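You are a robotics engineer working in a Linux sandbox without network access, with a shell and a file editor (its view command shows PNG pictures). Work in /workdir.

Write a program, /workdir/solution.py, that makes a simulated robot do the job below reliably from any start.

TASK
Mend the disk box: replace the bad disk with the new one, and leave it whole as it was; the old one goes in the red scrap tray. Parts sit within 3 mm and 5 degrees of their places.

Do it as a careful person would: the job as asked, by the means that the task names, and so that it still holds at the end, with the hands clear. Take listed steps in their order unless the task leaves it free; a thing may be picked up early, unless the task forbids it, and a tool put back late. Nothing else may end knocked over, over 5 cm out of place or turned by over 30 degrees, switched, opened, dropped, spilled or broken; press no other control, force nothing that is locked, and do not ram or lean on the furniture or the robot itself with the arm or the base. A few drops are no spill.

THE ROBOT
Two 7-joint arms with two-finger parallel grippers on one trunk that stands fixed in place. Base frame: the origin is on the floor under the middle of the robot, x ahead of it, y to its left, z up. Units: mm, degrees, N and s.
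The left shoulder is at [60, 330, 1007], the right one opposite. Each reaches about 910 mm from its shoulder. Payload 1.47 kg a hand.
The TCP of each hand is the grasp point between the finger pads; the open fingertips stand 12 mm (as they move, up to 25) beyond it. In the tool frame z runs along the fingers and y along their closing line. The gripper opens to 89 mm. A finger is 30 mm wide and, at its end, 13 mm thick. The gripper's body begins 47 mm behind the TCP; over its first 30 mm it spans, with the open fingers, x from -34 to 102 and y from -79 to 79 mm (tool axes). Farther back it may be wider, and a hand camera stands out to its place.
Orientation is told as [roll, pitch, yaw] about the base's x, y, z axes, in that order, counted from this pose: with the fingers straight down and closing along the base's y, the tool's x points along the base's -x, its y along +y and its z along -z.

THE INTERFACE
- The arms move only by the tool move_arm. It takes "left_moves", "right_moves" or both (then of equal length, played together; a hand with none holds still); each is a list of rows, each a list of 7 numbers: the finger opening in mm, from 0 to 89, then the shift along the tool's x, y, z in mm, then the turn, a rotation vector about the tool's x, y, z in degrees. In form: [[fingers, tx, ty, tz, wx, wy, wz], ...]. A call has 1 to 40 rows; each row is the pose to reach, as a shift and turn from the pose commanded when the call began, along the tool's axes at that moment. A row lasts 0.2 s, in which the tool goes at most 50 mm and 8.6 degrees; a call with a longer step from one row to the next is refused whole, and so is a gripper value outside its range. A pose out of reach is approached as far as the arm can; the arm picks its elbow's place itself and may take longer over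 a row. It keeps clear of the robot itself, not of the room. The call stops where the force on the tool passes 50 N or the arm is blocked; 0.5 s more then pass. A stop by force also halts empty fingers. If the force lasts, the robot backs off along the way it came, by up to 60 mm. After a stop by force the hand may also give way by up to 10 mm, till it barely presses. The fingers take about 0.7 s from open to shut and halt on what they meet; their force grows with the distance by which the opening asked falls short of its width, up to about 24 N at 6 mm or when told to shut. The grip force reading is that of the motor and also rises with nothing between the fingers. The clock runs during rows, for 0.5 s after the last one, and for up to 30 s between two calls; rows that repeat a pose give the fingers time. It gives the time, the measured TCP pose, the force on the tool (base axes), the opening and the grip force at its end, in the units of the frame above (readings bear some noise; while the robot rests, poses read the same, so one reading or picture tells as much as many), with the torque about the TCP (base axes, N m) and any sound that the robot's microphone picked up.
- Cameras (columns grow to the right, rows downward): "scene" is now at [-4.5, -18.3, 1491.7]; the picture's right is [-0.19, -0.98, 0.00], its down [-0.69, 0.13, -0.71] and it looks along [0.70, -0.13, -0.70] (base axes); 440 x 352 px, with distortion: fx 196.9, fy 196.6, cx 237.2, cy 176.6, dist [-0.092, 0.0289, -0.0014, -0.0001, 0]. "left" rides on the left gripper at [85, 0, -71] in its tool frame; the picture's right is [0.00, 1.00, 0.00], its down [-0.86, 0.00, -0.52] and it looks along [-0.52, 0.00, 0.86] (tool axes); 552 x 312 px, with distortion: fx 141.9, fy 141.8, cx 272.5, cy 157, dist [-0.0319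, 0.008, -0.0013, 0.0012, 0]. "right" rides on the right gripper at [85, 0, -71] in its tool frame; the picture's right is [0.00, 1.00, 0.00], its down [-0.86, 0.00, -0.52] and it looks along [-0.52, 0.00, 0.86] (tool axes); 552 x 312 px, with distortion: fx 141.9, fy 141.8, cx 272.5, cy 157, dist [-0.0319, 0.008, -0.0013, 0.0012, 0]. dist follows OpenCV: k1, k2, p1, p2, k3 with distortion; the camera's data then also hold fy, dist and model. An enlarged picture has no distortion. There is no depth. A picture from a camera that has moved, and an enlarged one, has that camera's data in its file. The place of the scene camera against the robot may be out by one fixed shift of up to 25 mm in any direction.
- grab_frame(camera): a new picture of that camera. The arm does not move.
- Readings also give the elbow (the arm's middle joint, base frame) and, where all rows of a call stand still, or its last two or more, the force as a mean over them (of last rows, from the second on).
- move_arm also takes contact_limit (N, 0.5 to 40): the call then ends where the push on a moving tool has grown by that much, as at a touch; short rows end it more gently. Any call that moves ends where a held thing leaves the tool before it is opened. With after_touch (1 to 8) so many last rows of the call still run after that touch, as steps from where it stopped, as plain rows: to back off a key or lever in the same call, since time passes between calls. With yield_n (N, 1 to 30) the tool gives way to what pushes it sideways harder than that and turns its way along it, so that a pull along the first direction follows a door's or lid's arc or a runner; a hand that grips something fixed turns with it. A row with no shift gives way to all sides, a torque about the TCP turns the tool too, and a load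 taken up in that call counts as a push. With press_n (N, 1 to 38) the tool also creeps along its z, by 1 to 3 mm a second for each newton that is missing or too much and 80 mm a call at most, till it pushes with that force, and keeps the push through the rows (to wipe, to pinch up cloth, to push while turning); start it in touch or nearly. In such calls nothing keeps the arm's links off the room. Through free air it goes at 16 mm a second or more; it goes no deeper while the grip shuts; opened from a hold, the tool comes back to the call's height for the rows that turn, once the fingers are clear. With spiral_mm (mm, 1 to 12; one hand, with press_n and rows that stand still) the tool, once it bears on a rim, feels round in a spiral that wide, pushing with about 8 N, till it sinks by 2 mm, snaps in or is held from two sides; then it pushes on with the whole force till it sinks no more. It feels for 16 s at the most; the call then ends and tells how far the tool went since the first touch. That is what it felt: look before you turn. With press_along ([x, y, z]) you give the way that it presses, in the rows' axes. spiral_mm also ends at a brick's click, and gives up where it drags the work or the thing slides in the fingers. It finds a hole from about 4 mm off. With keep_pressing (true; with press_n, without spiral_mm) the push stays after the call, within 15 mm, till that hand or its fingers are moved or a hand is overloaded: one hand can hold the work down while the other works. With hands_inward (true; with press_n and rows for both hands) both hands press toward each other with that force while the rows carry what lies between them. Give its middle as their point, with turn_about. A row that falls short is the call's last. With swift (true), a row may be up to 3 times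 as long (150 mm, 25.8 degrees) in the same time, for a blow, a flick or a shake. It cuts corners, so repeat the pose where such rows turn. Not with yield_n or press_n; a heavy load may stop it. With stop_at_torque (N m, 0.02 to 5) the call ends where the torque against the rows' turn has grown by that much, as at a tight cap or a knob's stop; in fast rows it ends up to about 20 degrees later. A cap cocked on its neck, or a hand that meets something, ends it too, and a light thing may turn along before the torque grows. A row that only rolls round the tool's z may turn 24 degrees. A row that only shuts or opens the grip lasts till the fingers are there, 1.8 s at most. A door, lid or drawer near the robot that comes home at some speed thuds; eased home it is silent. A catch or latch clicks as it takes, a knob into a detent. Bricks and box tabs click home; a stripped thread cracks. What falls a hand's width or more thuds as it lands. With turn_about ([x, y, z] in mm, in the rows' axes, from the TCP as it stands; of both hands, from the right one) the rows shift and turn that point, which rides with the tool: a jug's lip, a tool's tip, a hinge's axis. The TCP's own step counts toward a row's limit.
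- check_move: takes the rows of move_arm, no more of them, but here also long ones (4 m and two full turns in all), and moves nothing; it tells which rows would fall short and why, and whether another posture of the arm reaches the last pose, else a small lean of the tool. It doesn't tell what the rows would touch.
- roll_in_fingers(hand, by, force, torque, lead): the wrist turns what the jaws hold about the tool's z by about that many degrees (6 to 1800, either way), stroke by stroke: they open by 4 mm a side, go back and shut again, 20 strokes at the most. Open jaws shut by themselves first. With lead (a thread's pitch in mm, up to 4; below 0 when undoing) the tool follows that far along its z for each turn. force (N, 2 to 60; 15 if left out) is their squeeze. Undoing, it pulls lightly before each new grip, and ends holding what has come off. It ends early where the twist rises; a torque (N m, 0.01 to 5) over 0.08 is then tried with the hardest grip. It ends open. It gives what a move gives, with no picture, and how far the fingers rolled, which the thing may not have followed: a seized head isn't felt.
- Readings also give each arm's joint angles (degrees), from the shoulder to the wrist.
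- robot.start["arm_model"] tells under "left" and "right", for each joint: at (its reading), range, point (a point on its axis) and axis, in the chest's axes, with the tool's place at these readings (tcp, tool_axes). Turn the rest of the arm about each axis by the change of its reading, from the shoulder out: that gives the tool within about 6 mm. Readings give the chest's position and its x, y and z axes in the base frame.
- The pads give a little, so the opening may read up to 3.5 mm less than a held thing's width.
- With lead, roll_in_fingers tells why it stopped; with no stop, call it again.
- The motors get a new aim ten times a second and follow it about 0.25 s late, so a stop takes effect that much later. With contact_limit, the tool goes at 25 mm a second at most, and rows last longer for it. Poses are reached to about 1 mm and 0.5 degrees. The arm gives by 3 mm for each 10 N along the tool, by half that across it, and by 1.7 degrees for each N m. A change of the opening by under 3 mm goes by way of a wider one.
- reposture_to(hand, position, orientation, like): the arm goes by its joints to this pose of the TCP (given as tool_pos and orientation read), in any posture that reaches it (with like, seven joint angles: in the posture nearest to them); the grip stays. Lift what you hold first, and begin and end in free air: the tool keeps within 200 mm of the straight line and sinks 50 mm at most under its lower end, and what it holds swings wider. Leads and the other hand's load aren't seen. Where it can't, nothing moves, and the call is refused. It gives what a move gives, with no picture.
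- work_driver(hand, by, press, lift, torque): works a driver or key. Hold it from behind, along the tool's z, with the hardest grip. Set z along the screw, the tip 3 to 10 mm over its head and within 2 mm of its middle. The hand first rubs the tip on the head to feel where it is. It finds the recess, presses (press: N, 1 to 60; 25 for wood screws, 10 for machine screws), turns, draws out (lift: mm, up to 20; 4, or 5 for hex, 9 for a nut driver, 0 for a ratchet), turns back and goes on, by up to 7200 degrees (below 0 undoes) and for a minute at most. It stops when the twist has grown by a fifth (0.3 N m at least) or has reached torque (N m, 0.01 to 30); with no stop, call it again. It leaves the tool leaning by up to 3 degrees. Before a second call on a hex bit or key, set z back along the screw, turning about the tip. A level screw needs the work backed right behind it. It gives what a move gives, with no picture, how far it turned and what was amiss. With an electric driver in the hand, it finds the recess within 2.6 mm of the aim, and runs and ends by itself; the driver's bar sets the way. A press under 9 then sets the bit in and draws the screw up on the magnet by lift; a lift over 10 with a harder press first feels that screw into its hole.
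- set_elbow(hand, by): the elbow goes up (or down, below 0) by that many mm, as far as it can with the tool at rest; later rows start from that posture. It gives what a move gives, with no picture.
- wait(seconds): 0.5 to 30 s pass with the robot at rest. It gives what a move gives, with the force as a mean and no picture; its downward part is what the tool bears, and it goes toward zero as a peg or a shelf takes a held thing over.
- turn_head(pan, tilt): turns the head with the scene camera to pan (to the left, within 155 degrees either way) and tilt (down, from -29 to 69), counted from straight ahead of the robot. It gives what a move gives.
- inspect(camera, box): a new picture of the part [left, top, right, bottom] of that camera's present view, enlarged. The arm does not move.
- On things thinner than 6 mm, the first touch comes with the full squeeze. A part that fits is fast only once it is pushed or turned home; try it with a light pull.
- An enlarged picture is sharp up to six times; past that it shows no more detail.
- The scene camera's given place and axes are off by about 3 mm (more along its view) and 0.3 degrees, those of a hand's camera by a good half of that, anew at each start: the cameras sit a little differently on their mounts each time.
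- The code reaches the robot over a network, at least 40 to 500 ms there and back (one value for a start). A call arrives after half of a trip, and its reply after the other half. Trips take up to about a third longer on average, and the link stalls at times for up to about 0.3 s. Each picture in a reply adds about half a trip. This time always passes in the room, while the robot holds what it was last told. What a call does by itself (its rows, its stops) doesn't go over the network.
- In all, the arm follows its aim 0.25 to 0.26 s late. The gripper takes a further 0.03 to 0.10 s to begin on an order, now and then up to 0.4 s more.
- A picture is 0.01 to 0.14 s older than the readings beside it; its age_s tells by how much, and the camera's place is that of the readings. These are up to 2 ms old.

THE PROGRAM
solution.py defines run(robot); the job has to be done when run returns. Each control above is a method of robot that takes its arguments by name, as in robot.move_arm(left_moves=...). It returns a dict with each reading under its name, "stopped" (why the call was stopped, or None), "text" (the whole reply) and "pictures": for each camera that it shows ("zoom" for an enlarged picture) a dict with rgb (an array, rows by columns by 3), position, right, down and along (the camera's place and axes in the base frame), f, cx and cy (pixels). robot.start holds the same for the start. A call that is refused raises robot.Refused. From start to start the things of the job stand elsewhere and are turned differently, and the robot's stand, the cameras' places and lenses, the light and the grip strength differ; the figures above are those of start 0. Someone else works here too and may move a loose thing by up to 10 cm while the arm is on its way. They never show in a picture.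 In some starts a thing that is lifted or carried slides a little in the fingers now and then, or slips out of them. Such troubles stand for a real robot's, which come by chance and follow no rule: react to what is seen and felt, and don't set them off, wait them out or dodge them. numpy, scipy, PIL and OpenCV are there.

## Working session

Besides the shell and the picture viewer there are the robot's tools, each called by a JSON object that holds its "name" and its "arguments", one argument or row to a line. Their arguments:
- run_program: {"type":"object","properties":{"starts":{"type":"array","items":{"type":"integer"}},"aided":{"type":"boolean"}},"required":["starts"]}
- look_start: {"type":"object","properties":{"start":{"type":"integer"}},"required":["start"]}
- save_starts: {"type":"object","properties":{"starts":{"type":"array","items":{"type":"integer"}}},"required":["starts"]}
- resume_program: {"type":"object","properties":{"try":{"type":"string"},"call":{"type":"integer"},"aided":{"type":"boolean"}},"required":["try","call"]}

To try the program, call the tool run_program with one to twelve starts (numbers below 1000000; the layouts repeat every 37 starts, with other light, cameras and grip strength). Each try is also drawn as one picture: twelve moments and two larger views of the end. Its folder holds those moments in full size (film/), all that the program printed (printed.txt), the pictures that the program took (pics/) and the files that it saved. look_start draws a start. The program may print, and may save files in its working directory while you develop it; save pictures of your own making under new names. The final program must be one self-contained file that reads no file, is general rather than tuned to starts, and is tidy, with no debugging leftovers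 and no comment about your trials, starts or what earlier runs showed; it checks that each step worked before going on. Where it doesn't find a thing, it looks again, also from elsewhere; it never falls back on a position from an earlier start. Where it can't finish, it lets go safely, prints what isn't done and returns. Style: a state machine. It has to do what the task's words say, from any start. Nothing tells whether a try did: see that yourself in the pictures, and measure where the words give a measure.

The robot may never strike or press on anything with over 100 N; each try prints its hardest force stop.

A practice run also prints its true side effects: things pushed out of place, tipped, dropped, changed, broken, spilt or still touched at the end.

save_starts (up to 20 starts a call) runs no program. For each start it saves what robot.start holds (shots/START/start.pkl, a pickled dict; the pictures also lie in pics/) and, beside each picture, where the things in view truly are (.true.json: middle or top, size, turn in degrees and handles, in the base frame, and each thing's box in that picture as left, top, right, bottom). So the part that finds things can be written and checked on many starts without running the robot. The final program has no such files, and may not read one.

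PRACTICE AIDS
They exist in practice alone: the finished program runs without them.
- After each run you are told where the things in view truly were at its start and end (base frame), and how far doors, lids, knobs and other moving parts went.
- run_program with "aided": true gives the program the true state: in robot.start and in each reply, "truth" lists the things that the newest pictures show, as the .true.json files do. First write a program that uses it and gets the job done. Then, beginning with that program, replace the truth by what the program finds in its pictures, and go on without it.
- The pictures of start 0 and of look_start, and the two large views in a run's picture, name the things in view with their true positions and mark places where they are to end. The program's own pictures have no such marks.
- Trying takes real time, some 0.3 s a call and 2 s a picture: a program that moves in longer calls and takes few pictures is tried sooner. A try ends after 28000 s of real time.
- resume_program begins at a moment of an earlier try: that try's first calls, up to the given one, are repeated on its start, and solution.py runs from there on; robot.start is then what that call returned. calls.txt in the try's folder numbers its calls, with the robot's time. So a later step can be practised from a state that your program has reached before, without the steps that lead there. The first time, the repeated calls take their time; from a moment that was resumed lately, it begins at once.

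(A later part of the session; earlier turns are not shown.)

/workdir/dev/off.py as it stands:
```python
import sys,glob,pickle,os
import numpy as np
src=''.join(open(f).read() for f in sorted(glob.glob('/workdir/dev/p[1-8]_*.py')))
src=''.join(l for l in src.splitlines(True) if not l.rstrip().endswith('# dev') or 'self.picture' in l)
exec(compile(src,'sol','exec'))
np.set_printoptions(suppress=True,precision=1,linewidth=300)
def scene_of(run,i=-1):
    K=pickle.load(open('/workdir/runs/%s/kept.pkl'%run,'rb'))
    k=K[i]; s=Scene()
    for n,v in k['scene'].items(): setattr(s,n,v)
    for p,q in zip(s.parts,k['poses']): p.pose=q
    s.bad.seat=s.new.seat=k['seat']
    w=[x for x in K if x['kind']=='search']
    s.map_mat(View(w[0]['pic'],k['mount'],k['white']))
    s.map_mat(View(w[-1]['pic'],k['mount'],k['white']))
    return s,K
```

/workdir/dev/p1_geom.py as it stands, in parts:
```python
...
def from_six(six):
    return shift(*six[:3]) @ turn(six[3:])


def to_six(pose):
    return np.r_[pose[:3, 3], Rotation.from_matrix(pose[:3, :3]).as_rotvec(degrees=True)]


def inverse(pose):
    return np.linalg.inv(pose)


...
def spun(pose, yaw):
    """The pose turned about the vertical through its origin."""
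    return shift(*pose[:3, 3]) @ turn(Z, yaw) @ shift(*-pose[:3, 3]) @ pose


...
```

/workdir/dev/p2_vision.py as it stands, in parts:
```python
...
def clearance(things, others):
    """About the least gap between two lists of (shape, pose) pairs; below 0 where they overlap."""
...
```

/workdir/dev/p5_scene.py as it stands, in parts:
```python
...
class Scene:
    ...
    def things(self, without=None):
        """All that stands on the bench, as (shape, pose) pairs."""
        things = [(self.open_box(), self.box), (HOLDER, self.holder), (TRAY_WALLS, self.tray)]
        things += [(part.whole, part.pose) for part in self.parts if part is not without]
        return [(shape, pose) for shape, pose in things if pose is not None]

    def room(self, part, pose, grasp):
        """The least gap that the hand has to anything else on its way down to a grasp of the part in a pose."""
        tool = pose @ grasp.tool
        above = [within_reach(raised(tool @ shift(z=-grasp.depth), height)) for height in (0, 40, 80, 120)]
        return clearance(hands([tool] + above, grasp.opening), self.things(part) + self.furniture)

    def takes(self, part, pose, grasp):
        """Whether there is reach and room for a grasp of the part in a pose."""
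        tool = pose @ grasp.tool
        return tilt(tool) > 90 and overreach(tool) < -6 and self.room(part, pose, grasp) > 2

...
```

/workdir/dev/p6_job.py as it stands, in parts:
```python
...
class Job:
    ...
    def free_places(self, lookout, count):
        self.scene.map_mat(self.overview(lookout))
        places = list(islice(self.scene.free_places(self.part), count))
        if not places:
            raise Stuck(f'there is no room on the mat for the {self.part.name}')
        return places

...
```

```bash
cd /workdir/dev; cat > t10.py <<'EOF'
from off import *
import time
s,K=scene_of('021_start223')
part=s.new
part.pose=s.box@from_six(np.array([131.8,-134.9,104.5,-0.1,68.8,-0.2]))
places=list(islice(s.free_places(part),400))
print(len(places),[tuple(int(v) for v in to_six(inverse(s.box)@p)[:2]) for p in places])
gs=[g for g in part.grasps if s.takes(part,part.pose,g)]
t0=time.time()
for p in places[::4]:
  for yaw in (0,-30,30,-60):
    q=spun(p,yaw)
    r=[s.room(part,q,g) for g in gs]
    print(to_six(inverse(s.box)@q), '%.0f'%clearance([(part.shape,q)],s.things(part)), np.round(r).astype(int))
print(time.time()-t0)
EOF
python3 t10.py
```

```text
365 [(50, -219), (50, -224), (50, -214), (50, -229), (50, -234), (55, -219), (55, -224), (55, -214), (55, -229), (55, -234), (-14, 275), (-19, 275), (-24, 274), (-29, 275), (-34, 275), (-39, 275), (30, 280), (25, 280), (35, 280), (20, 280), (40, 280), (15, 280), (45, 280), (10, 280), (50, 280), (5, 280), (55, 280), (-45, 275), (0, 280), (60, 280), (-4, 280), (-49, 275), (-9, 280), (-15, 280), (-54, 275), (-19, 280), (-24, 279), (-59, 275), (-29, 280), (-64, 275), (-34, 280), (-39, 280), (30, 285), (-69, 275), (25, 285), (35, 285), (20, 285), (40, 285), (15, 285), (45, 285), (10, 285), (50, 285), (-44, 280), (55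, 285), (5, 285), (60, 285), (0, 285), (-74, 275), (-4, 285), (-49, 280), (-9, 285), (-14, 285), (-79, 274), (-54, 280), (-19, 285), (-24, 284), (-59, 280), (-84, 275), (-29, 285), (-64, 280), (-34, 285), (-89, 275), (-39, 285), (-69, 280), (30, 289), (25, 290), (35, 290), (20, 290), (40, 290), (15, 290), (45, 290), (50, 290), (10, 290), (-95, 275), (-45, 285), (55, 290), (5, 290), (0, 290), (60, 290), (-75, 280), (-4, 290), (-50, 285), (-9, 290), (-99, 275), (-79, 279), (-14, 290), (-55, 285), (-20, 290), (-25, 289), (-59, 285), (-85, 280), (-105, 275), (-30, 290), (-64, 285), (-34, 290), (-89, 280), (-109, 275), (-39, 290), (-69, 285), (30, 295), (25, 295), (35, 295), (20, 295), (40, 295), (15, 295), (45, 295), (-94, 280), (10, 295), (50, 295), (-44, 290), (5, 295), (55, 295), (-115, 275), (-74, 285), (0, 295), (60, 295), (-4, 295), (-49, 290), (-9, 295), (-99, 280), (-79, 284), (-14, 295), (-54, 290), (-119, 275), (-19, 295), (-59, 290), (-104, 280), (-24, 295), (-84, 285), (-29, 295), (-64, 290), (-89, 285), (-34, 295), (-109, 280), (-69, 290), (-39, 295), (30, 300), (25, 300), (35, 300), (40, 300), (20, 300), (15, 300), (45, 300), (-94, 285), (50, 300), (10, 300), (-44, 295), (55, 300), (5, 300), (-114, 280), (-74, 290), (60, 300), (0, 300), (-49, 295), (-4, 300), (-99, 285), (-9, 300), (-79, 289), (-14, 300), (-54, 295), (-119, 280), (-19, 300), (-104, 285), (-60, 295), (-85, 290), (-24, 300), (-29, 300), (-65, 295), (-90, 290), (-110, 285), (-35, 300), (-70, 295), (-40, 300), (30, 305), (25, 305), (35, 305), (-95, 290), (20, 305), (40, 305), (15, 305), (45, 305), (-44, 300), (50, 305), (10, 305), (-115, 285), (55, 305), (5, 305), (-74, 295), (0, 305), (60, 305), (-49, 300), (-4, 305), (-100, 290), (-10, 305), (-79, 295), (-120, 285), (-54, 300), (-14, 305), (-19,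 305), (-104, 290), (-84, 295), (-59, 300), (-24, 305), (-29, 305), (-64, 300), (-89, 295), (-109, 290), (-34, 305), (-69, 300), (-39, 305), (-94, 295), (30, 310), (25, 310), (35, 309), (20, 310), (40, 310), (45, 310), (-114, 290), (15, 310), (-44, 305), (50, 310), (10, 310), (-74, 300), (55, 310), (5, 310), (60, 310), (0, 310), (-49, 305), (-99, 295), (-4, 310), (-9, 310), (-79, 300), (-119, 290), (-54, 305), (-14, 310), (-19, 310), (-104, 295), (-84, 300), (-59, 305), (-24, 310), (-29, 310), (-64, 305), (-89, 300), (-109, 295), (-34, 310), (-69, 305), (-39, 310), (-94, 300), (30, 315), (35, 314), (25, 315), (-114, 295), (20, 315), (40, 315), (15, 315), (45, 315), (-44, 310), (50, 315), (10, 315), (-74, 305), (5, 315), (55, 315), (0, 315), (60, 315), (-49, 310), (-99, 300), (-4, 315), (-80, 305), (-119, 295), (-9, 315), (-54, 310), (-14, 315), (-105, 300), (-19, 315), (-84, 305), (-59, 310), (-24, 315), (-29, 315), (-64, 310), (-110, 300), (-89, 305), (-34, 315), (-69, 310), (-39, 315), (-94, 305), (-114, 300), (30, 320), (35, 319), (25, 320), (20, 320), (40, 320), (45, 320), (15, 320), (-44, 315), (-74, 310), (50, 320), (10, 320), (55, 320), (5, 320), (60, 320), (0, 320), (-99, 305), (-49, 315), (-4, 320), (-119, 300), (-79, 310), (-9, 320), (-54, 315), (-14, 320), (-104, 305), (-19, 320), (-84, 310), (-59, 315), (-24, 320), (-29, 320), (-109, 305), (-64, 315), (-89, 310), (-34, 320), (-69, 315), (-39, 320), (-94, 310), (-114, 305), (-44, 320), (-74, 315), (-99, 310), (-49, 320), (-119, 305), (-79, 315), (-54, 320), (-104, 310), (-84, 315), (-59, 320), (-109, 310), (-89, 315), (-64, 320), (-69, 320), (-94, 315), (-114, 310), (-74, 320), (-99, 315), (-120, 310), (-79, 320), (-104, 315), (-84, 320), (-109, 315), (-89, 320), (-94, 320), (-114, 315), (-99, 320), (-119, 315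), (-104, 320), (-109, 320), (-114, 320), (-119, 320)]
[  50. -220.  147.    0.    0.   -0.] 41 [-34 -29 -34 -34 -44 -71 -20 -29 -40 -71 -34 -35 -29 -33 -34 -34 -24 -34 -55 -46]
[  50. -220.  147.    0.    0.  -30.] 24 [-64 -43 -55 -58 -63 -76 -34 -44 -70 -76 -71 -53 -40 -59 -50 -53 -28 -67 -63 -67]
[  50. -220.  147.    0.    0.   30.] 24 [-15  -7   4 -10 -33 -55  12  -2 -22 -31 -13 -35  -8 -19  10 -23  18  -2 -46 -19]
[  50. -220.  147.    0.    0.  -60.] 9 [-65 -65 -62 -67 -92 -99 -62 -67 -92 -99 -75 -76 -75 -76 -56 -83 -57 -83 -95 -95]
[  50. -235.  147.    0.    0.   -0.] 41 [-19 -14 -19 -19 -44 -67 -14 -18 -40 -71 -19 -35 -14 -28 -19 -27 -14 -27 -55 -46]
[  50. -235.  147.    0.    0.  -30.] 39 [-64 -41 -54 -58 -63 -76 -33 -44 -70 -76 -71 -53 -46 -59 -50 -53 -25 -67 -63 -67]
[  50. -235.  147.    0.    0.   30.] 39 [-15  -4   4 -10 -33 -50  12  -2 -10 -19 -13 -31   4  -4  10 -14  18   3 -31  -4]
[  50. -235.  147.    0.    0.  -60.] 24 [-60 -60 -49 -61 -77 -91 -50 -61 -77 -91 -60 -73 -60 -73 -56 -80 -56 -80 -80 -80]
[  55. -230.  147.    0.    0.   -0.] 46 [-24 -19 -24 -24 -44 -67 -19 -19 -41 -71 -24 -35 -19 -31 -24 -29 -19 -29 -55 -45]
[  55. -230.  147.    0.    0.  -30.] 34 [-64 -40 -53 -58 -63 -76 -33 -44 -70 -76 -71 -53 -46 -59 -50 -53 -24 -67 -63 -67]
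[  55. -230.  147.    0.    0.   30.] 34 [-15  -7   4 -10 -33 -55  12  -2 -13 -21 -13 -35  -1  -9  10 -19  18   1 -36  -9]
[  55. -230.  147.    0.    0.  -60.] 19 [-64 -64 -52 -67 -82 -91 -57 -67 -82 -91 -65 -74 -65 -74 -56 -83 -57 -83 -85 -85]
[-25. 275. 147.   0.   0.  -0.] 44 [-15  12   4 -10 -42 -61  31  16 -16 -49 -13 -35  18   0   8 -22  36   4 -55 -20]
[-25. 275. 147.   0.   0. -30.] 20 [-15  19   4 -10 -44 -67  39  16 -25 -50 -13 -35  30   0  10 -24  36  -5 -55 -20]
[-25. 275. 147.   0.   0.  30.] 19 [-24  12 -24 -35 -44 -67  24   7 -25 -50 -13 -35  11  -8 -30 -36   7  -5 -55 -27]
[-25. 275. 147.   0.   0. -60.] 5 [-15  19   4 -10 -33 -70  39  16 -17 -70 -13 -35  30   0  10 -23  36   3 -55 -20]
[ 30. 280. 147.   0.   0.  -0.] 49 [-15  12   4 -10 -44 -67  18  16 -26 -59 -13 -35  11  -8  10 -24  18  -6 -55 -24]
[ 30. 280. 147.   0.   0. -30.] 25 [-15  19   4 -10 -44 -67  31  16 -28 -71 -13 -35  30   0  10 -24  36  -8 -55 -20]
[ 30. 280. 147.   0.   0.  30.] 25 [-55 -21 -36 -42 -44 -67  -1 -24 -46 -71 -40 -41 -10 -30 -30 -46  -4 -35 -55 -30]
[ 30. 280. 147.   0.   0. -60.] 10 [-15  19   4 -10 -44 -70  39  16 -17 -70 -13 -35  30   0  10 -24  36  -4 -55 -20]
[ 40. 280. 147.   0.   0.  -0.] 49 [-15  12   4 -10 -44 -67  18  16 -27 -69 -13 -35  11  -8  10 -24  18  -7 -55 -24]
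[ 40. 280. 147.   0.   0. -30.] 25 [-15  19   4 -10 -44 -67  31  16 -28 -71 -13 -35  30   0  10 -24  36  -8 -55 -20]
[ 40. 280. 147.   0.   0.  30.] 25 [-55 -19 -36 -42 -44 -67  -1 -24 -39 -71 -44 -42 -10 -39 -30 -46  -4 -37 -55 -40]
[ 40. 280. 147.   0.   0. -60.] 10 [-15  19   4 -10 -44 -70  39  16 -19 -70 -13 -35  30   0  10 -24  36  -5 -55 -20]
[ 50. 280. 147.   0.   0.  -0.] 49 [-15  12   4 -10 -44 -67  18  14 -28 -71 -13 -35  11  -8  10 -24  18  -8 -55 -24]
[ 50. 280. 147.   0.   0. -30.] 27 [-15  19   4 -10 -44 -68  31  16 -28 -71 -13 -35  30   0  10 -24  36  -8 -55 -20]
[ 50. 280. 147.   0.   0.  30.] 25 [-55 -21 -36 -42 -44 -68  -1 -24 -36 -71 -47 -44 -10 -38 -30 -46  -5 -33 -55 -49]
[ 50. 280. 147.   0.   0. -60.] 10 [-15  19   4 -10 -44 -70  39  16 -23 -70 -13 -35  30   0  10 -24  36  -6 -55 -20]
[  0. 280. 147.   0.   0.  -0.] 49 [-15  12   4 -10 -44 -67  31  16 -20 -50 -13 -35  11  -8  10 -24  19   0 -55 -20]
[  0. 280. 147.   0.   0. -30.] 25 [-15  19   4 -10 -44 -67  31  16 -28 -64 -13 -35  30   0  10 -24  36  -8 -55 -20]
[  0. 280. 147.   0.   0.  30.] 25 [-37   0 -32 -42 -44 -67   0 -18 -28 -71 -30 -37  11  -8 -30 -45  -4 -15 -55 -28]
[  0. 280. 147.   0.   0. -60.] 10 [-15  19   4 -10 -34 -70  39  16 -17 -70 -13 -35  30   0  10 -24  36   1 -55 -20]
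[-10. 280. 147.   0.   0.  -0.] 49 [-15  12   4 -10 -44 -67  31  16 -17 -50 -13 -35  14  -5  10 -24  29   1 -55 -20]
[-10. 280. 147.   0.   0. -30.] 25 [-15  19   4 -10 -44 -67  35  16 -28 -59 -13 -35  30   0  10 -24  36  -8 -55 -20]
[-10. 280. 147.   0.   0.  30.] 25 [-39  10 -33 -40 -44 -67  10  -8 -28 -62 -20 -38  11  -8 -30 -40  -4  -8 -55 -25]
[-10. 280. 147.   0.   0. -60.] 10 [-15  19   4 -10 -33 -70  39  16 -17 -70 -13 -35  30   0  10 -24  36   2 -55 -20]
[-25. 280. 147.   0.   0.  -0.] 49 [-15  12   4 -10 -42 -61  31  16 -16 -49 -13 -35  18   0  10 -22  36   4 -55 -20]
[-25. 280. 147.   0.   0. -30.] 25 [-15  19   4 -10 -44 -67  39  16 -25 -50 -13 -35  30   0  10 -24  36  -5 -55 -20]
[-25. 280. 147.   0.   0.  30.] 24 [-24  12 -24 -32 -44 -67  24   7 -25 -50 -13 -35  11  -8 -30 -32   7  -5 -55 -27]
[-25. 280. 147.   0.   0. -60.] 10 [-15  19   4 -10 -33 -70  39  16 -17 -70 -13 -35  30   0  10 -22  36   3 -55 -20]
[-35. 280. 147.   0.   0.  -0.] 49 [-15  19   4 -10 -40 -55  31  16 -14 -46 -13 -35  18   0  10 -20  36   6 -55 -19]
[-35. 280. 147.   0.   0. -30.] 25 [-15  19   4 -10 -44 -67  39  16 -23 -50 -13 -35  30   0  10 -24  36  -3 -55 -20]
[-35. 280. 147.   0.   0.  30.] 24 [-15  12 -14 -27 -44 -67  31  16 -23 -50 -13 -35  11  -8 -27 -27  17  -3 -55 -28]
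[-35. 280. 147.   0.   0. -60.] 10 [-15  19   4 -10 -33 -70  39  16 -17 -70 -13 -35  30   0  10 -20  36   3 -55 -20]
[ 25. 285. 147.   0.   0.  -0.] 54 [-15  12   4 -10 -44 -67  23  16 -25 -54 -13 -35  11  -8  10 -24  23  -5 -55 -20]
[ 25. 285. 147.   0.   0. -30.] 30 [-15  19   4 -10 -44 -67  35  16 -28 -71 -13 -35  30   0  10 -24  36  -8 -55 -20]
[ 25. 285. 147.   0.   0.  30.] 30 [-51 -21 -36 -37 -44 -67  -1 -24 -41 -71 -42 -41  -5 -25 -30 -41  -4 -34 -55 -28]
[ 25. 285. 147.   0.   0. -60.] 15 [-15  19   4 -10 -43 -70  39  16 -17 -70 -13 -35  30   0  10 -24  36  -2 -55 -20]
[ 15. 285. 147.   0.   0.  -0.] 54 [-15  12   4 -10 -44 -67  23  16 -23 -50 -13 -35  11  -8  10 -24  23  -3 -55 -20]
[ 15. 285. 147.   0.   0. -30.] 30 [-15  19   4 -10 -44 -67  35  16 -28 -68 -13 -35  30   0  10 -24  36  -8 -55 -20]
[ 15. 285. 147.   0.   0.  30.] 30 [-47 -15 -36 -37 -44 -67  -1 -24 -31 -71 -44 -40   5 -15 -30 -41  -4 -30 -55 -28]
[ 15. 285. 147.   0.   0. -60.] 15 [-15  19   4 -10 -39 -70  39  16 -17 -70 -13 -35  30   0  10 -24  36  -1 -55 -20]
[-45. 280. 147.   0.   0.  -0.] 48 [-15  19   4 -10 -33 -55  31  16 -13 -42 -13 -35  18   0  10 -19  36   7 -55  -9]
[-45. 280. 147.   0.   0. -30.] 25 [-15  19   4 -10 -44 -67  39  16 -20 -50 -13 -35  30   0  10 -24  36  -1 -55 -20]
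[-45. 280. 147.   0.   0.  30.] 24 [-15  12  -4 -21 -44 -67  31  16 -20 -50 -13 -35  11  -8 -21 -24  27  -1 -55 -23]
[-45. 280. 147.   0.   0. -60.] 10 [-15  19   4 -10 -33 -70  39  16 -17 -70 -13 -35  30   0  10 -17  36   3 -55 -20]
[  0. 285. 147.   0.   0.  -0.] 54 [-15  12   4 -10 -44 -67  31  16 -20 -50 -13 -35  11  -8  10 -24  23   0 -55 -20]
[  0. 285. 147.   0.   0. -30.] 30 [-15  19   4 -10 -44 -67  35  16 -28 -60 -13 -35  30   0  10 -24  36  -8 -55 -20]
[  0. 285. 147.   0.   0.  30.] 30 [-35   0 -35 -37 -44 -67   0 -18 -28 -71 -30 -35  11  -8 -30 -40  -4 -15 -55 -28]
[  0. 285. 147.   0.   0. -60.] 15 [-15  19   4 -10 -33 -70  39  16 -17 -70 -13 -35  30   0  10 -24  36   2 -55 -20]
[-10. 285. 147.   0.   0.  -0.] 54 [-15  12   4 -10 -44 -67  31  16 -17 -50 -13 -35  14  -5  10 -24  29   1 -55 -20]
[-10. 285. 147.   0.   0. -30.] 30 [-15  19   4 -10 -44 -67  38  16 -28 -55 -13 -35  30   0  10 -24  36  -8 -55 -20]
[-10. 285. 147.   0.   0.  30.] 30 [-35  10 -32 -35 -44 -67  10  -8 -28 -62 -20 -35  11  -8 -30 -35  -4  -8 -55 -26]
[-10. 285. 147.   0.   0. -60.] 15 [-15  19   4 -10 -33 -70  39  16 -17 -70 -13 -35  30   0  10 -23  36   3 -55 -20]
[-20. 285. 147.   0.   0.  -0.] 54 [-15  12   4 -10 -43 -65  31  16 -17 -50 -13 -35  18   0  10 -23  36   3 -55 -20]
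[-20. 285. 147.   0.   0. -30.] 30 [-15  19   4 -10 -44 -67  39  16 -26 -50 -13 -35  30   0  10 -24  36  -6 -55 -20]
[-20. 285. 147.   0.   0.  30.] 30 [-29  12 -29 -30 -44 -67  19   2 -26 -52 -13 -35  11  -8 -30 -30   2  -6 -55 -26]
[-20. 285. 147.   0.   0. -60.] 15 [-15  19   4 -10 -33 -70  39  16 -17 -70 -13 -35  30   0  10 -22  36   3 -55 -20]
[-30. 285. 147.   0.   0.  -0.] 54 [-15  14   4 -10 -41 -56  31  16 -15 -47 -13 -35  18   0  10 -21  36   5 -55 -20]
[-30. 285. 147.   0.   0. -30.] 30 [-15  19   4 -10 -44 -67  39  16 -24 -50 -13 -35  30   0  10 -24  36  -4 -55 -20]
[-30. 285. 147.   0.   0.  30.] 29 [-19  12 -19 -25 -44 -67  29  12 -24 -50 -13 -35  11  -8 -25 -25  12  -4 -55 -27]
[-30. 285. 147.   0.   0. -60.] 15 [-15  19   4 -10 -33 -70  39  16 -17 -70 -13 -35  30   0  10 -20  36   3 -55 -20]
[-40. 285. 147.   0.   0.  -0.] 53 [-15  19   4 -10 -37 -55  31  16 -13 -44 -13 -35  18   0  10 -19  36   7 -55 -14]
[-40. 285. 147.   0.   0. -30.] 30 [-15  19   4 -10 -44 -67  39  16 -22 -50 -13 -35  30   0  10 -24  36  -2 -55 -20]
[-40. 285. 147.   0.   0.  30.] 29 [-15  12  -9 -20 -44 -67  31  16 -22 -50 -13 -35  11  -8 -20 -24  22  -2 -55 -28]
[-40. 285. 147.   0.   0. -60.] 15 [-15  19   4 -10 -33 -70  39  16 -17 -70 -13 -35  30   0  10 -16  36   3 -55 -20]
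[ 35. 290. 147.   0.   0.  -0.] 59 [-15  12   4 -10 -44 -67  28  16 -27 -64 -13 -35  11  -8  10 -24  28  -7 -55 -20]
[ 35. 290. 147.   0.   0. -30.] 35 [-15  19   4 -10 -44 -67  39  16 -28 -71 -13 -35  30   0  10 -24  36  -8 -55 -20]
[ 35. 290. 147.   0.   0.  30.] 35 [-46 -19 -36 -37 -44 -67  -1 -24 -39 -71 -44 -42 -10 -35 -30 -46  -4 -36 -55 -35]
[ 35. 290. 147.   0.   0. -60.] 20 [-15  19   4 -10 -44 -70  39  16 -17 -70 -13 -35  30   0  10 -24  36  -2 -55 -20]
[ 45. 290. 147.   0.   0.  -0.] 59 [-15  12   4 -10 -44 -67  28  16 -28 -71 -13 -35  11  -8  10 -24  24  -8 -55 -20]
[ 45. 290. 147.   0.   0. -30.] 35 [-15  19   4 -10 -44 -67  39  16 -28 -71 -13 -35  30   0  10 -24  36  -8 -55 -20]
[ 45. 290. 147.   0.   0.  30.] 35 [-46 -21 -36 -34 -44 -67  -1 -24 -41 -71 -52 -42 -10 -38 -30 -37  -4 -33 -55 -45]
[ 45. 290. 147.   0.   0. -60.] 20 [-15  19   4 -10 -44 -70  39  16 -17 -70 -13 -35  30   0  10 -24  36  -4 -55 -20]
[-45. 285. 147.   0.   0.  -0.] 53 [-15  19   4 -10 -33 -55  31  16 -13 -42 -13 -35  18   0  10 -19  36   7 -55  -9]
[-45. 285. 147.   0.   0. -30.] 30 [-15  19   4 -10 -44 -67  39  16 -20 -50 -13 -35  30   0  10 -24  36  -1 -55 -20]
[-45. 285. 147.   0.   0.  30.] 29 [-15  12  -4 -18 -44 -67  31  16 -20 -50 -13 -35  11  -8 -18 -24  27  -1 -55 -23]
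[-45. 285. 147.   0.   0. -60.] 15 [-15  19   4 -10 -33 -70  39  16 -17 -70 -13 -35  30   0  10 -13  36   3 -55 -20]
[ 60. 290. 147.   0.   0.  -0.] 59 [-15  12   4 -10 -44 -67  28  16 -28 -71 -13 -35  11  -8  10 -24  24  -8 -55 -20]
[ 60. 290. 147.   0.   0. -30.] 40 [-15  19   4 -10 -44 -70  39  16 -28 -71 -13 -35  30   0  10 -24  36  -8 -55 -20]
[ 60. 290. 147.   0.   0.  30.] 35 [-46 -21 -36 -47 -44 -72  -1 -24 -46 -72 -53 -43 -10 -35 -30 -45  -4 -35 -55 -36]
[ 60. 290. 147.   0.   0. -60.] 20 [-15  19   4 -10 -44 -70  39  16 -22 -70 -13 -35  30   0  10 -24  36  -6 -55 -20]
< truncated lines 94-243 >
...-8 -55 -20]
[-10. 310. 147.   0.   0.  30.] 55 [-15  10 -14 -13 -44 -67  10  -7 -28 -62 -14 -35  11  -8 -13 -24  -4  -8 -55 -28]
[-10. 310. 147.   0.   0. -60.] 40 [-15  19   4 -10 -33 -70  39  16 -17 -70 -13 -35  30   0  10 -16  36   3 -55 -20]
[-15. 310. 147.   0.   0.  -0.] 79 [-15  12   4 -10 -44 -67  31  16 -17 -50 -13 -35  19   0  10 -24  36   2 -55 -20]
[-15. 310. 147.   0.   0. -30.] 55 [-15  19   4 -10 -44 -67  39  16 -26 -50 -13 -35  30   0  10 -24  36  -7 -55 -20]
[-15. 310. 147.   0.   0.  30.] 55 [-15  12 -11 -11 -44 -67  15  -2 -27 -57 -13 -35  11  -8 -11 -24  -2  -7 -55 -28]
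[-15. 310. 147.   0.   0. -60.] 40 [-15  19   4 -10 -33 -70  39  16 -17 -70 -13 -35  30   0  10 -13  36   3 -55 -20]
[-60. 305. 147.   0.   0.  -0.] 73 [-15  19   4 -10 -33 -55  39  16 -10 -28 -13 -35  32   5  10 -14  36  10 -48   5]
[-60. 305. 147.   0.   0. -30.] 50 [-15  19   4 -10 -44 -62  39  16 -17 -50 -13 -35  30   0  10 -24  36   2 -55 -20]
[-60. 305. 147.   0.   0.  30.] 49 [-15  12   4 -10 -44 -64  31  16 -17 -50 -13 -35  11  -8   7 -24  36   2 -55 -20]
[-60. 305. 147.   0.   0. -60.] 35 [-15  19   4 -10 -33 -70  39  16 -17 -70 -13 -35  30   0  10 -13  36   3 -55 -20]
[-90. 300. 147.   0.   0.  -0.] 68 [-15  35   4 -10 -31 -53  39  16   8   2   9 -18  43  32  10 -11  36  15 -18  12]
[-90. 300. 147.   0.   0. -30.] 45 [-15  19   4 -10 -33 -55  39  16 -12 -33 -13 -35  30   0  10 -18  36   8 -53  -4]
[-90. 300. 147.   0.   0.  30.] 53 [-15  19   4 -10 -33 -55  31  16 -12 -33 -13 -35  22   0  10 -18  36   8 -53  -4]
[-90. 300. 147.   0.   0. -60.] 29 [-15  19   4 -10 -33 -57  39  16 -17 -57 -13 -35  30   0  10 -13  36   3 -55 -20]
[-40. 310. 147.   0.   0.  -0.] 78 [-15  19   4 -10 -37 -55  31  16 -13 -44 -13 -35  27   0  10 -19  36   7 -55 -14]
[-40. 310. 147.   0.   0. -30.] 55 [-15  19   4 -10 -44 -67  39  16 -22 -50 -13 -35  30   0  10 -24  36  -2 -55 -20]
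[-40. 310. 147.   0.   0.  30.] 54 [-15  12   1 -10 -44 -67  31  16 -22 -50 -13 -35  11  -8   1 -24  23  -2 -55 -27]
[-40. 310. 147.   0.   0. -60.] 40 [-15  19   4 -10 -33 -70  39  16 -17 -70 -13 -35  30   0  10 -13  36   3 -55 -20]
[ 25. 315. 147.   0.   0.  -0.] 84 [-15  12   4 -10 -44 -67  31  16 -25 -54 -13 -35  12   0  10 -24  36  -5 -55 -20]
[ 25. 315. 147.   0.   0. -30.] 60 [-15  19   4 -10 -44 -67  39  16 -28 -59 -13 -35  30   0  10 -24  36  -8 -55 -20]
[ 25. 315. 147.   0.   0.  30.] 60 [-21 -18 -20 -27 -44 -67  -1 -22 -28 -71 -27 -35  -5 -22 -27 -27  -4 -22 -55 -28]
[ 25. 315. 147.   0.   0. -60.] 45 [-15  19   4 -10 -33 -70  39  16 -17 -70 -13 -35  30   0  10 -22  36   3 -55 -20]
[ 15. 315. 147.   0.   0.  -0.] 84 [-15  12   4 -10 -44 -67  31  16 -23 -50 -13 -35  12   0  10 -24  36  -3 -55 -20]
[ 15. 315. 147.   0.   0. -30.] 60 [-15  19   4 -10 -44 -67  39  16 -28 -55 -13 -35  30   0  10 -24  36  -8 -55 -20]
[ 15. 315. 147.   0.   0.  30.] 60 [-21 -15 -20 -22 -44 -67  -1 -17 -28 -71 -22 -35   5 -15 -22 -24  -4 -17 -55 -28]
[ 15. 315. 147.   0.   0. -60.] 45 [-15  19   4 -10 -33 -70  39  16 -17 -70 -13 -35  30   0  10 -21  36   3 -55 -20]
[ 10. 315. 147.   0.   0.  -0.] 84 [-15  12   4 -10 -44 -67  31  16 -22 -50 -13 -35  12   0  10 -24  36  -2 -55 -20]
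[ 10. 315. 147.   0.   0. -30.] 60 [-15  19   4 -10 -44 -67  39  16 -28 -53 -13 -35  30   0  10 -24  36  -8 -55 -20]
[ 10. 315. 147.   0.   0.  30.] 60 [-19 -10 -19 -19 -44 -67  -1 -14 -28 -71 -19 -35  10 -10 -19 -24  -4 -14 -55 -28]
[ 10. 315. 147.   0.   0. -60.] 45 [-15  19   4 -10 -33 -70  39  16 -17 -70 -13 -35  30   0  10 -21  36   3 -55 -20]
[  0. 315. 147.   0.   0.  -0.] 84 [-15  12   4 -10 -44 -67  31  16 -20 -50 -13 -35  12   0  10 -24  36   0 -55 -20]
[  0. 315. 147.   0.   0. -30.] 60 [-15  19   4 -10 -44 -67  39  16 -27 -50 -13 -35  30   0  10 -24  36  -8 -55 -20]
[  0. 315. 147.   0.   0.  30.] 60 [-15   0 -14 -12 -44 -67   0  -9 -28 -71 -14 -35  11  -8 -12 -24  -4  -9 -55 -28]
[  0. 315. 147.   0.   0. -60.] 45 [-15  19   4 -10 -33 -70  39  16 -17 -70 -13 -35  30   0  10 -18  36   3 -55 -20]
[ -5. 315. 147.   0.   0.  -0.] 84 [-15  12   4 -10 -44 -67  31  16 -17 -50 -13 -35  12   0  10 -24  36   0 -55 -20]
[ -5. 315. 147.   0.   0. -30.] 60 [-15  19   4 -10 -44 -67  39  16 -27 -50 -13 -35  30   0  10 -24  36  -8 -55 -20]
[ -5. 315. 147.   0.   0.  30.] 60 [-15   5 -12 -10 -44 -67   5  -7 -28 -67 -13 -35  11  -8  -7 -24  -4  -8 -55 -28]
[ -5. 315. 147.   0.   0. -60.] 45 [-15  19   4 -10 -33 -70  39  16 -17 -70 -13 -35  30   0  10 -15  36   3 -55 -20]
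[-55. 310. 147.   0.   0.  -0.] 78 [-15  19   4 -10 -33 -55  39  16 -11 -33 -13 -35  27   0  10 -17  36   9 -53   0]
[-55. 310. 147.   0.   0. -30.] 55 [-15  19   4 -10 -44 -63  39  16 -17 -50 -13 -35  30   0  10 -24  36   1 -55 -20]
[-55. 310. 147.   0.   0.  30.] 54 [-15  12   4 -10 -44 -67  31  16 -17 -50 -13 -35  11  -8   9 -24  36   1 -55 -20]
[-55. 310. 147.   0.   0. -60.] 40 [-15  19   4 -10 -33 -70  39  16 -17 -70 -13 -35  30   0  10 -13  36   3 -55 -20]
[-85. 305. 147.   0.   0.  -0.] 73 [-15  30   4 -10 -32 -54  39  16   3  -3   5 -23  47  30  10 -12  36  14 -23  12]
[-85. 305. 147.   0.   0. -30.] 50 [-15  19   4 -10 -33 -55  39  16 -13 -38 -13 -35  30   0  10 -19  36   7 -55  -9]
[-85. 305. 147.   0.   0.  30.] 55 [-15  17   4 -10 -33 -55  31  16 -13 -38 -13 -35  18   0  10 -19  36   7 -55  -9]
[-85. 305. 147.   0.   0. -60.] 34 [-15  19   4 -10 -33 -60  39  16 -17 -60 -13 -35  30   0  10 -13  36   3 -55 -20]
[-65. 310. 147.   0.   0.  -0.] 78 [-15  19   4 -10 -33 -55  39  16  -9 -23 -13 -35  37  10  10 -13  36  11 -43  10]
[-65. 310. 147.   0.   0. -30.] 55 [-15  19   4 -10 -43 -56  39  16 -17 -49 -13 -35  30   0  10 -23  36   3 -55 -20]
[-65. 310. 147.   0.   0.  30.] 54 [-15  12   4 -10 -43 -59  31  16 -17 -49 -13 -35  14  -3  10 -23  36   3 -55 -20]
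[-65. 310. 147.   0.   0. -60.] 40 [-15  19   4 -10 -33 -70  39  16 -17 -70 -13 -35  30   0  10 -13  36   3 -55 -20]
[-70. 310. 147.   0.   0.  -0.] 78 [-15  19   4 -10 -33 -55  39  16  -8 -18  -9 -35  41  15  10 -13  36  12 -38  12]
[-70. 310. 147.   0.   0. -30.] 55 [-15  19   4 -10 -42 -55  39  16 -16 -47 -13 -35  30   0  10 -22  36   4 -55 -20]
[-70. 310. 147.   0.   0.  30.] 54 [-15  12   4 -10 -42 -55  31  16 -16 -47 -13 -35  18   0  10 -22  36   4 -55 -20]
[-70. 310. 147.   0.   0. -60.] 40 [-15  19   4 -10 -33 -69  39  16 -17 -69 -13 -35  30   0  10 -13  36   3 -55 -20]
[ 30. 320. 147.   0.   0.  -0.] 89 [-15  17   4 -10 -44 -67  31  16 -26 -59 -13 -35  17   0  10 -24  36  -6 -55 -20]
[ 30. 320. 147.   0.   0. -30.] 65 [-15  19   4 -10 -44 -67  39  16 -28 -61 -13 -35  30   0  10 -24  36  -8 -55 -20]
[ 30. 320. 147.   0.   0.  30.] 65 [-24 -20 -23 -25 -44 -67  -1 -20 -28 -71 -25 -35  -9 -20 -25 -25  -4 -20 -55 -28]
[ 30. 320. 147.   0.   0. -60.] 50 [-15  19   4 -10 -33 -70  39  16 -17 -70 -13 -35  30   0  10 -23  36   3 -55 -20]
[ 40. 320. 147.   0.   0.  -0.] 89 [-15  17   4 -10 -44 -67  31  16 -27 -69 -13 -35  17   0  10 -24  36  -7 -55 -20]
[ 40. 320. 147.   0.   0. -30.] 65 [-15  19   4 -10 -44 -67  39  16 -28 -65 -13 -35  30   0  10 -24  36  -8 -55 -20]
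[ 40. 320. 147.   0.   0.  30.] 65 [-30 -21 -24 -30 -44 -67  -1 -24 -28 -71 -30 -35  -9 -25 -30 -30  -4 -25 -55 -28]
[ 40. 320. 147.   0.   0. -60.] 50 [-15  19   4 -10 -33 -70  39  16 -17 -70 -13 -35  30   0  10 -24  36   2 -55 -20]
[-75. 310. 147.   0.   0.  -0.] 78 [-15  20   4 -10 -33 -55  39  16  -7 -13  -5 -33  46  20  10 -13  36  13 -33  12]
[-75. 310. 147.   0.   0. -30.] 55 [-15  19   4 -10 -41 -55  39  16 -15 -46 -13 -35  30   0  10 -21  36   5 -55 -19]
[-75. 310. 147.   0.   0.  30.] 54 [-15  12   4 -10 -41 -55  31  16 -15 -46 -13 -35  18   0  10 -21  36   5 -55 -19]
[-75. 310. 147.   0.   0. -60.] 40 [-15  19   4 -10 -33 -66  39  16 -17 -66 -13 -35  30   0  10 -13  36   3 -55 -20]
[  5. 320. 147.   0.   0.  -0.] 89 [-15  17   4 -10 -44 -67  31  16 -21 -50 -13 -35  17   0  10 -24  36  -1 -55 -20]
[  5. 320. 147.   0.   0. -30.] 65 [-15  19   4 -10 -44 -67  39  16 -27 -51 -13 -35  30   0  10 -24  36  -8 -55 -20]
[  5. 320. 147.   0.   0.  30.] 65 [-15  -5 -12 -12 -44 -67  -1  -7 -28 -71 -13 -35  11  -8 -12 -24  -4  -8 -55 -28]
[  5. 320. 147.   0.   0. -60.] 50 [-15  19   4 -10 -33 -70  39  16 -17 -70 -13 -35  30   0  10 -17  36   3 -55 -20]
[-50. 315. 147.   0.   0.  -0.] 83 [-15  19   4 -10 -33 -55  34  16 -12 -38 -13 -35  30   0  10 -18  36   8 -55  -4]
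[-50. 315. 147.   0.   0. -30.] 60 [-15  19   4 -10 -44 -62  39  16 -17 -50 -13 -35  30   0  10 -24  36   0 -55 -20]
[-50. 315. 147.   0.   0.  30.] 59 [-15  12   4 -10 -44 -67  31  16 -17 -50 -13 -35  11  -8  10 -24  33   0 -55 -20]
[-50. 315. 147.   0.   0. -60.] 45 [-15  19   4 -10 -33 -70  39  16 -17 -70 -13 -35  30   0  10 -13  36   3 -55 -20]
[-10. 320. 147.   0.   0.  -0.] 89 [-15  17   4 -10 -44 -67  31  16 -17 -50 -13 -35  17   0  10 -24  36   1 -55 -20]
[-10. 320. 147.   0.   0. -30.] 65 [-15  19   4 -10 -44 -67  39  16 -26 -50 -13 -35  30   0  10 -24  36  -7 -55 -20]
[-10. 320. 147.   0.   0.  30.] 65 [-15  10  -5 -10 -44 -67  10   0 -28 -62 -13 -35  11  -8  -3 -24   0  -8 -55 -28]
[-10. 320. 147.   0.   0. -60.] 50 [-15  19   4 -10 -33 -70  39  16 -17 -70 -13 -35  30   0  10 -13  36   3 -55 -20]
[-20. 320. 147.   0.   0.  -0.] 89 [-15  17   4 -10 -43 -65  31  16 -17 -50 -13 -35  24   0  10 -23  36   3 -55 -20]
[-20. 320. 147.   0.   0. -30.] 65 [-15  19   4 -10 -44 -67  39  16 -24 -50 -13 -35  30   0  10 -24  36  -5 -55 -20]
[-20. 320. 147.   0.   0.  30.] 65 [-15  12   0 -10 -44 -67  20   5 -26 -52 -13 -35  11  -8   0 -24   5  -6 -55 -28]
[-20. 320. 147.   0.   0. -60.] 50 [-15  19   4 -10 -33 -70  39  16 -17 -70 -13 -35  30   0  10 -13  36   3 -55 -20]
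[-30. 320. 147.   0.   0.  -0.] 89 [-15  17   4 -10 -41 -56  31  16 -15 -47 -13 -35  30   0  10 -21  36   5 -55 -20]
[-30. 320. 147.   0.   0. -30.] 65 [-15  19   4 -10 -44 -67  39  16 -23 -50 -13 -35  30   0  10 -24  36  -4 -55 -20]
[-30. 320. 147.   0.   0.  30.] 64 [-15  12   4 -10 -44 -67  30  13 -24 -50 -13 -35  11  -8   5 -24  13  -4 -55 -26]
[-30. 320. 147.   0.   0. -60.] 50 [-15  19   4 -10 -33 -70  39  16 -17 -70 -13 -35  30   0  10 -13  36   3 -55 -20]
[-35. 320. 147.   0.   0.  -0.] 89 [-15  19   4 -10 -40 -55  31  16 -14 -46 -13 -35  30   0  10 -20  36   6 -55 -19]
[-35. 320. 147.   0.   0. -30.] 65 [-15  19   4 -10 -44 -67  39  16 -22 -50 -13 -35  30   0  10 -24  36  -3 -55 -20]
[-35. 320. 147.   0.   0.  30.] 64 [-15  12   4 -10 -44 -67  31  16 -23 -50 -13 -35  11  -8   8 -24  18  -3 -55 -25]
[-35. 320. 147.   0.   0. -60.] 50 [-15  19   4 -10 -33 -70  39  16 -17 -70 -13 -35  30   0  10 -13  36   3 -55 -20]
[-115.  305.  147.    0.    0.   -0.] 73 [  7  49   7 -10 -23 -31  50  34  33  24  33   7  47  32  10  -6  36  37   7  12]
[-115.  305.  147.    0.    0.  -30.] 49 [-15  21   4 -10 -33 -55  39  16  -3  -8  -4 -28  45  21  10 -13  36  13 -28  12]
[-115.  305.  147.    0.    0.   30.] 70 [-15  21   4 -10 -33 -55  39  16  -3  -8  -4 -28  45  21  10 -13  36  13 -28  12]
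[-115.  305.  147.    0.    0.  -60.] 34 [-15  19   4 -10 -33 -55  39  16 -17 -50 -13 -35  30   0  10 -13  36   3 -55 -20]
[-50. 320. 147.   0.   0.  -0.] 88 [-15  19   4 -10 -33 -55  34  16 -12 -38 -13 -35  30   0  10 -18  36   8 -55  -4]
[-50. 320. 147.   0.   0. -30.] 65 [-15  19   4 -10 -44 -59  39  16 -17 -50 -13 -35  30   0  10 -24  36   0 -55 -20]
[-50. 320. 147.   0.   0.  30.] 64 [-15  12   4 -10 -44 -67  31  16 -17 -50 -13 -35  11  -8  10 -24  33   0 -55 -20]
[-50. 320. 147.   0.   0. -60.] 50 [-15  19   4 -10 -33 -70  39  16 -17 -70 -13 -35  30   0  10 -13  36   3 -55 -20]
[-105.  310.  147.    0.    0.   -0.] 78 [ -3  50   4 -10 -28 -41  50  24  23  17  23  -3  47  32  10  -8  36  27  -3  12]
[-105.  310.  147.    0.    0.  -30.] 54 [-15  19   4 -10 -33 -55  39  16  -9 -18 -13 -35  36  11  10 -13  36  11 -38  11]
[-105.  310.  147.    0.    0.   30.] 69 [-15  19   4 -10 -33 -55  37  16  -9 -18 -13 -35  36  11  10 -13  36  11 -38  11]
[-105.  310.  147.    0.    0.  -60.] 39 [-15  19   4 -10 -33 -55  39  16 -17 -50 -13 -35  30   0  10 -13  36   3 -55 -20]
[-90. 315. 147.   0.   0.  -0.] 83 [-15  35   4 -10 -31 -53  39  16   8   2   9 -18  47  32  10 -11  36  15 -18  12]
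[-90. 315. 147.   0.   0. -30.] 60 [-15  19   4 -10 -33 -55  39  16 -12 -33 -13 -35  30   0  10 -18  36   8 -53  -4]
[-90. 315. 147.   0.   0.  30.] 66 [-15  19   4 -10 -33 -55  31  16 -12 -33 -13 -35  22   0  10 -18  36   8 -53  -4]
[-90. 315. 147.   0.   0. -60.] 44 [-15  19   4 -10 -33 -57  39  16 -17 -57 -13 -35  30   0  10 -13  36   3 -55 -20]
[-115.  310.  147.    0.    0.   -0.] 78 [  7  52   7 -10 -23 -31  55  34  33  24  33   7  47  32  10  -6  36  37   7  12]
[-115.  310.  147.    0.    0.  -30.] 54 [-15  21   4 -10 -33 -55  39  16  -3  -8  -4 -28  45  21  10 -13  36  13 -28  12]
[-115.  310.  147.    0.    0.   30.] 74 [-15  21   4 -10 -33 -55  39  16  -3  -8  -4 -28  45  21  10 -13  36  13 -28  12]
[-115.  310.  147.    0.    0.  -60.] 39 [-15  19   4 -10 -33 -55  39  16 -17 -50 -13 -35  30   0  10 -13  36   3 -55 -20]
[-80. 320. 147.   0.   0.  -0.] 88 [-15  25   4 -10 -33 -55  39  16  -2  -8   0 -28  47  25  10 -13  36  13 -28  12]
[-80. 320. 147.   0.   0. -30.] 65 [-15  19   4 -10 -36 -55  39  16 -14 -43 -13 -35  30   0  10 -20  36   6 -55 -14]
[-80. 320. 147.   0.   0.  30.] 65 [-15  12   4 -10 -36 -55  31  16 -14 -43 -13 -35  21   0  10 -20  36   6 -55 -14]
[-80. 320. 147.   0.   0. -60.] 49 [-15  19   4 -10 -33 -63  39  16 -17 -63 -13 -35  30   0  10 -13  36   3 -55 -20]
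[-90. 320. 147.   0.   0.  -0.] 88 [-15  35   4 -10 -31 -53  39  16   8   2   9 -18  47  32  10 -11  36  15 -18  12]
[-90. 320. 147.   0.   0. -30.] 65 [-15  19   4 -10 -33 -55  39  16 -12 -33 -13 -35  30   0  10 -18  36   8 -53  -4]
[-90. 320. 147.   0.   0.  30.] 70 [-15  19   4 -10 -33 -55  31  16 -12 -33 -13 -35  22   0  10 -18  36   8 -53  -4]
[-90. 320. 147.   0.   0. -60.] 49 [-15  19   4 -10 -33 -57  39  16 -17 -57 -13 -35  30   0  10 -13  36   3 -55 -20]
[-120.  315.  147.    0.    0.   -0.] 83 [ 11  52  11 -10 -18 -26  60  38  38  26  38  11  47  32  10  -6  38  42  11  12]
[-120.  315.  147.    0.    0.  -30.] 59 [-15  26   4 -10 -32 -55  39  16   2  -3   1 -23  47  26  10 -12  36  14 -23  12]
[-120.  315.  147.    0.    0.   30.] 81 [-15  26   4 -10 -32 -55  39  16   2  -3   1 -23  47  26  10 -12  36  14 -23  12]
[-120.  315.  147.    0.    0.  -60.] 44 [-15  19   4 -10 -33 -55  39  16 -17 -50 -13 -35  30   0  10 -13  36   3 -55 -20]
[-120.  320.  147.    0.    0.   -0.] 88 [ 11  52  11 -10 -18 -26  64  38  38  26  38  11  47  32  10  -6  38  42  11  12]
[-120.  320.  147.    0.    0.  -30.] 64 [-15  26   4 -10 -32 -55  39  16   2  -3   1 -23  47  26  10 -12  36  14 -23  12]
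[-120.  320.  147.    0.    0.   30.] 85 [-15  26   4 -10 -32 -55  39  16   2  -3   1 -23  47  26  10 -12  36  14 -23  12]
[-120.  320.  147.    0.    0.  -60.] 49 [-15  19   4 -10 -33 -55  39  16 -17 -50 -13 -35  30   0  10 -13  36   3 -55 -20]
85.65178942680359
```

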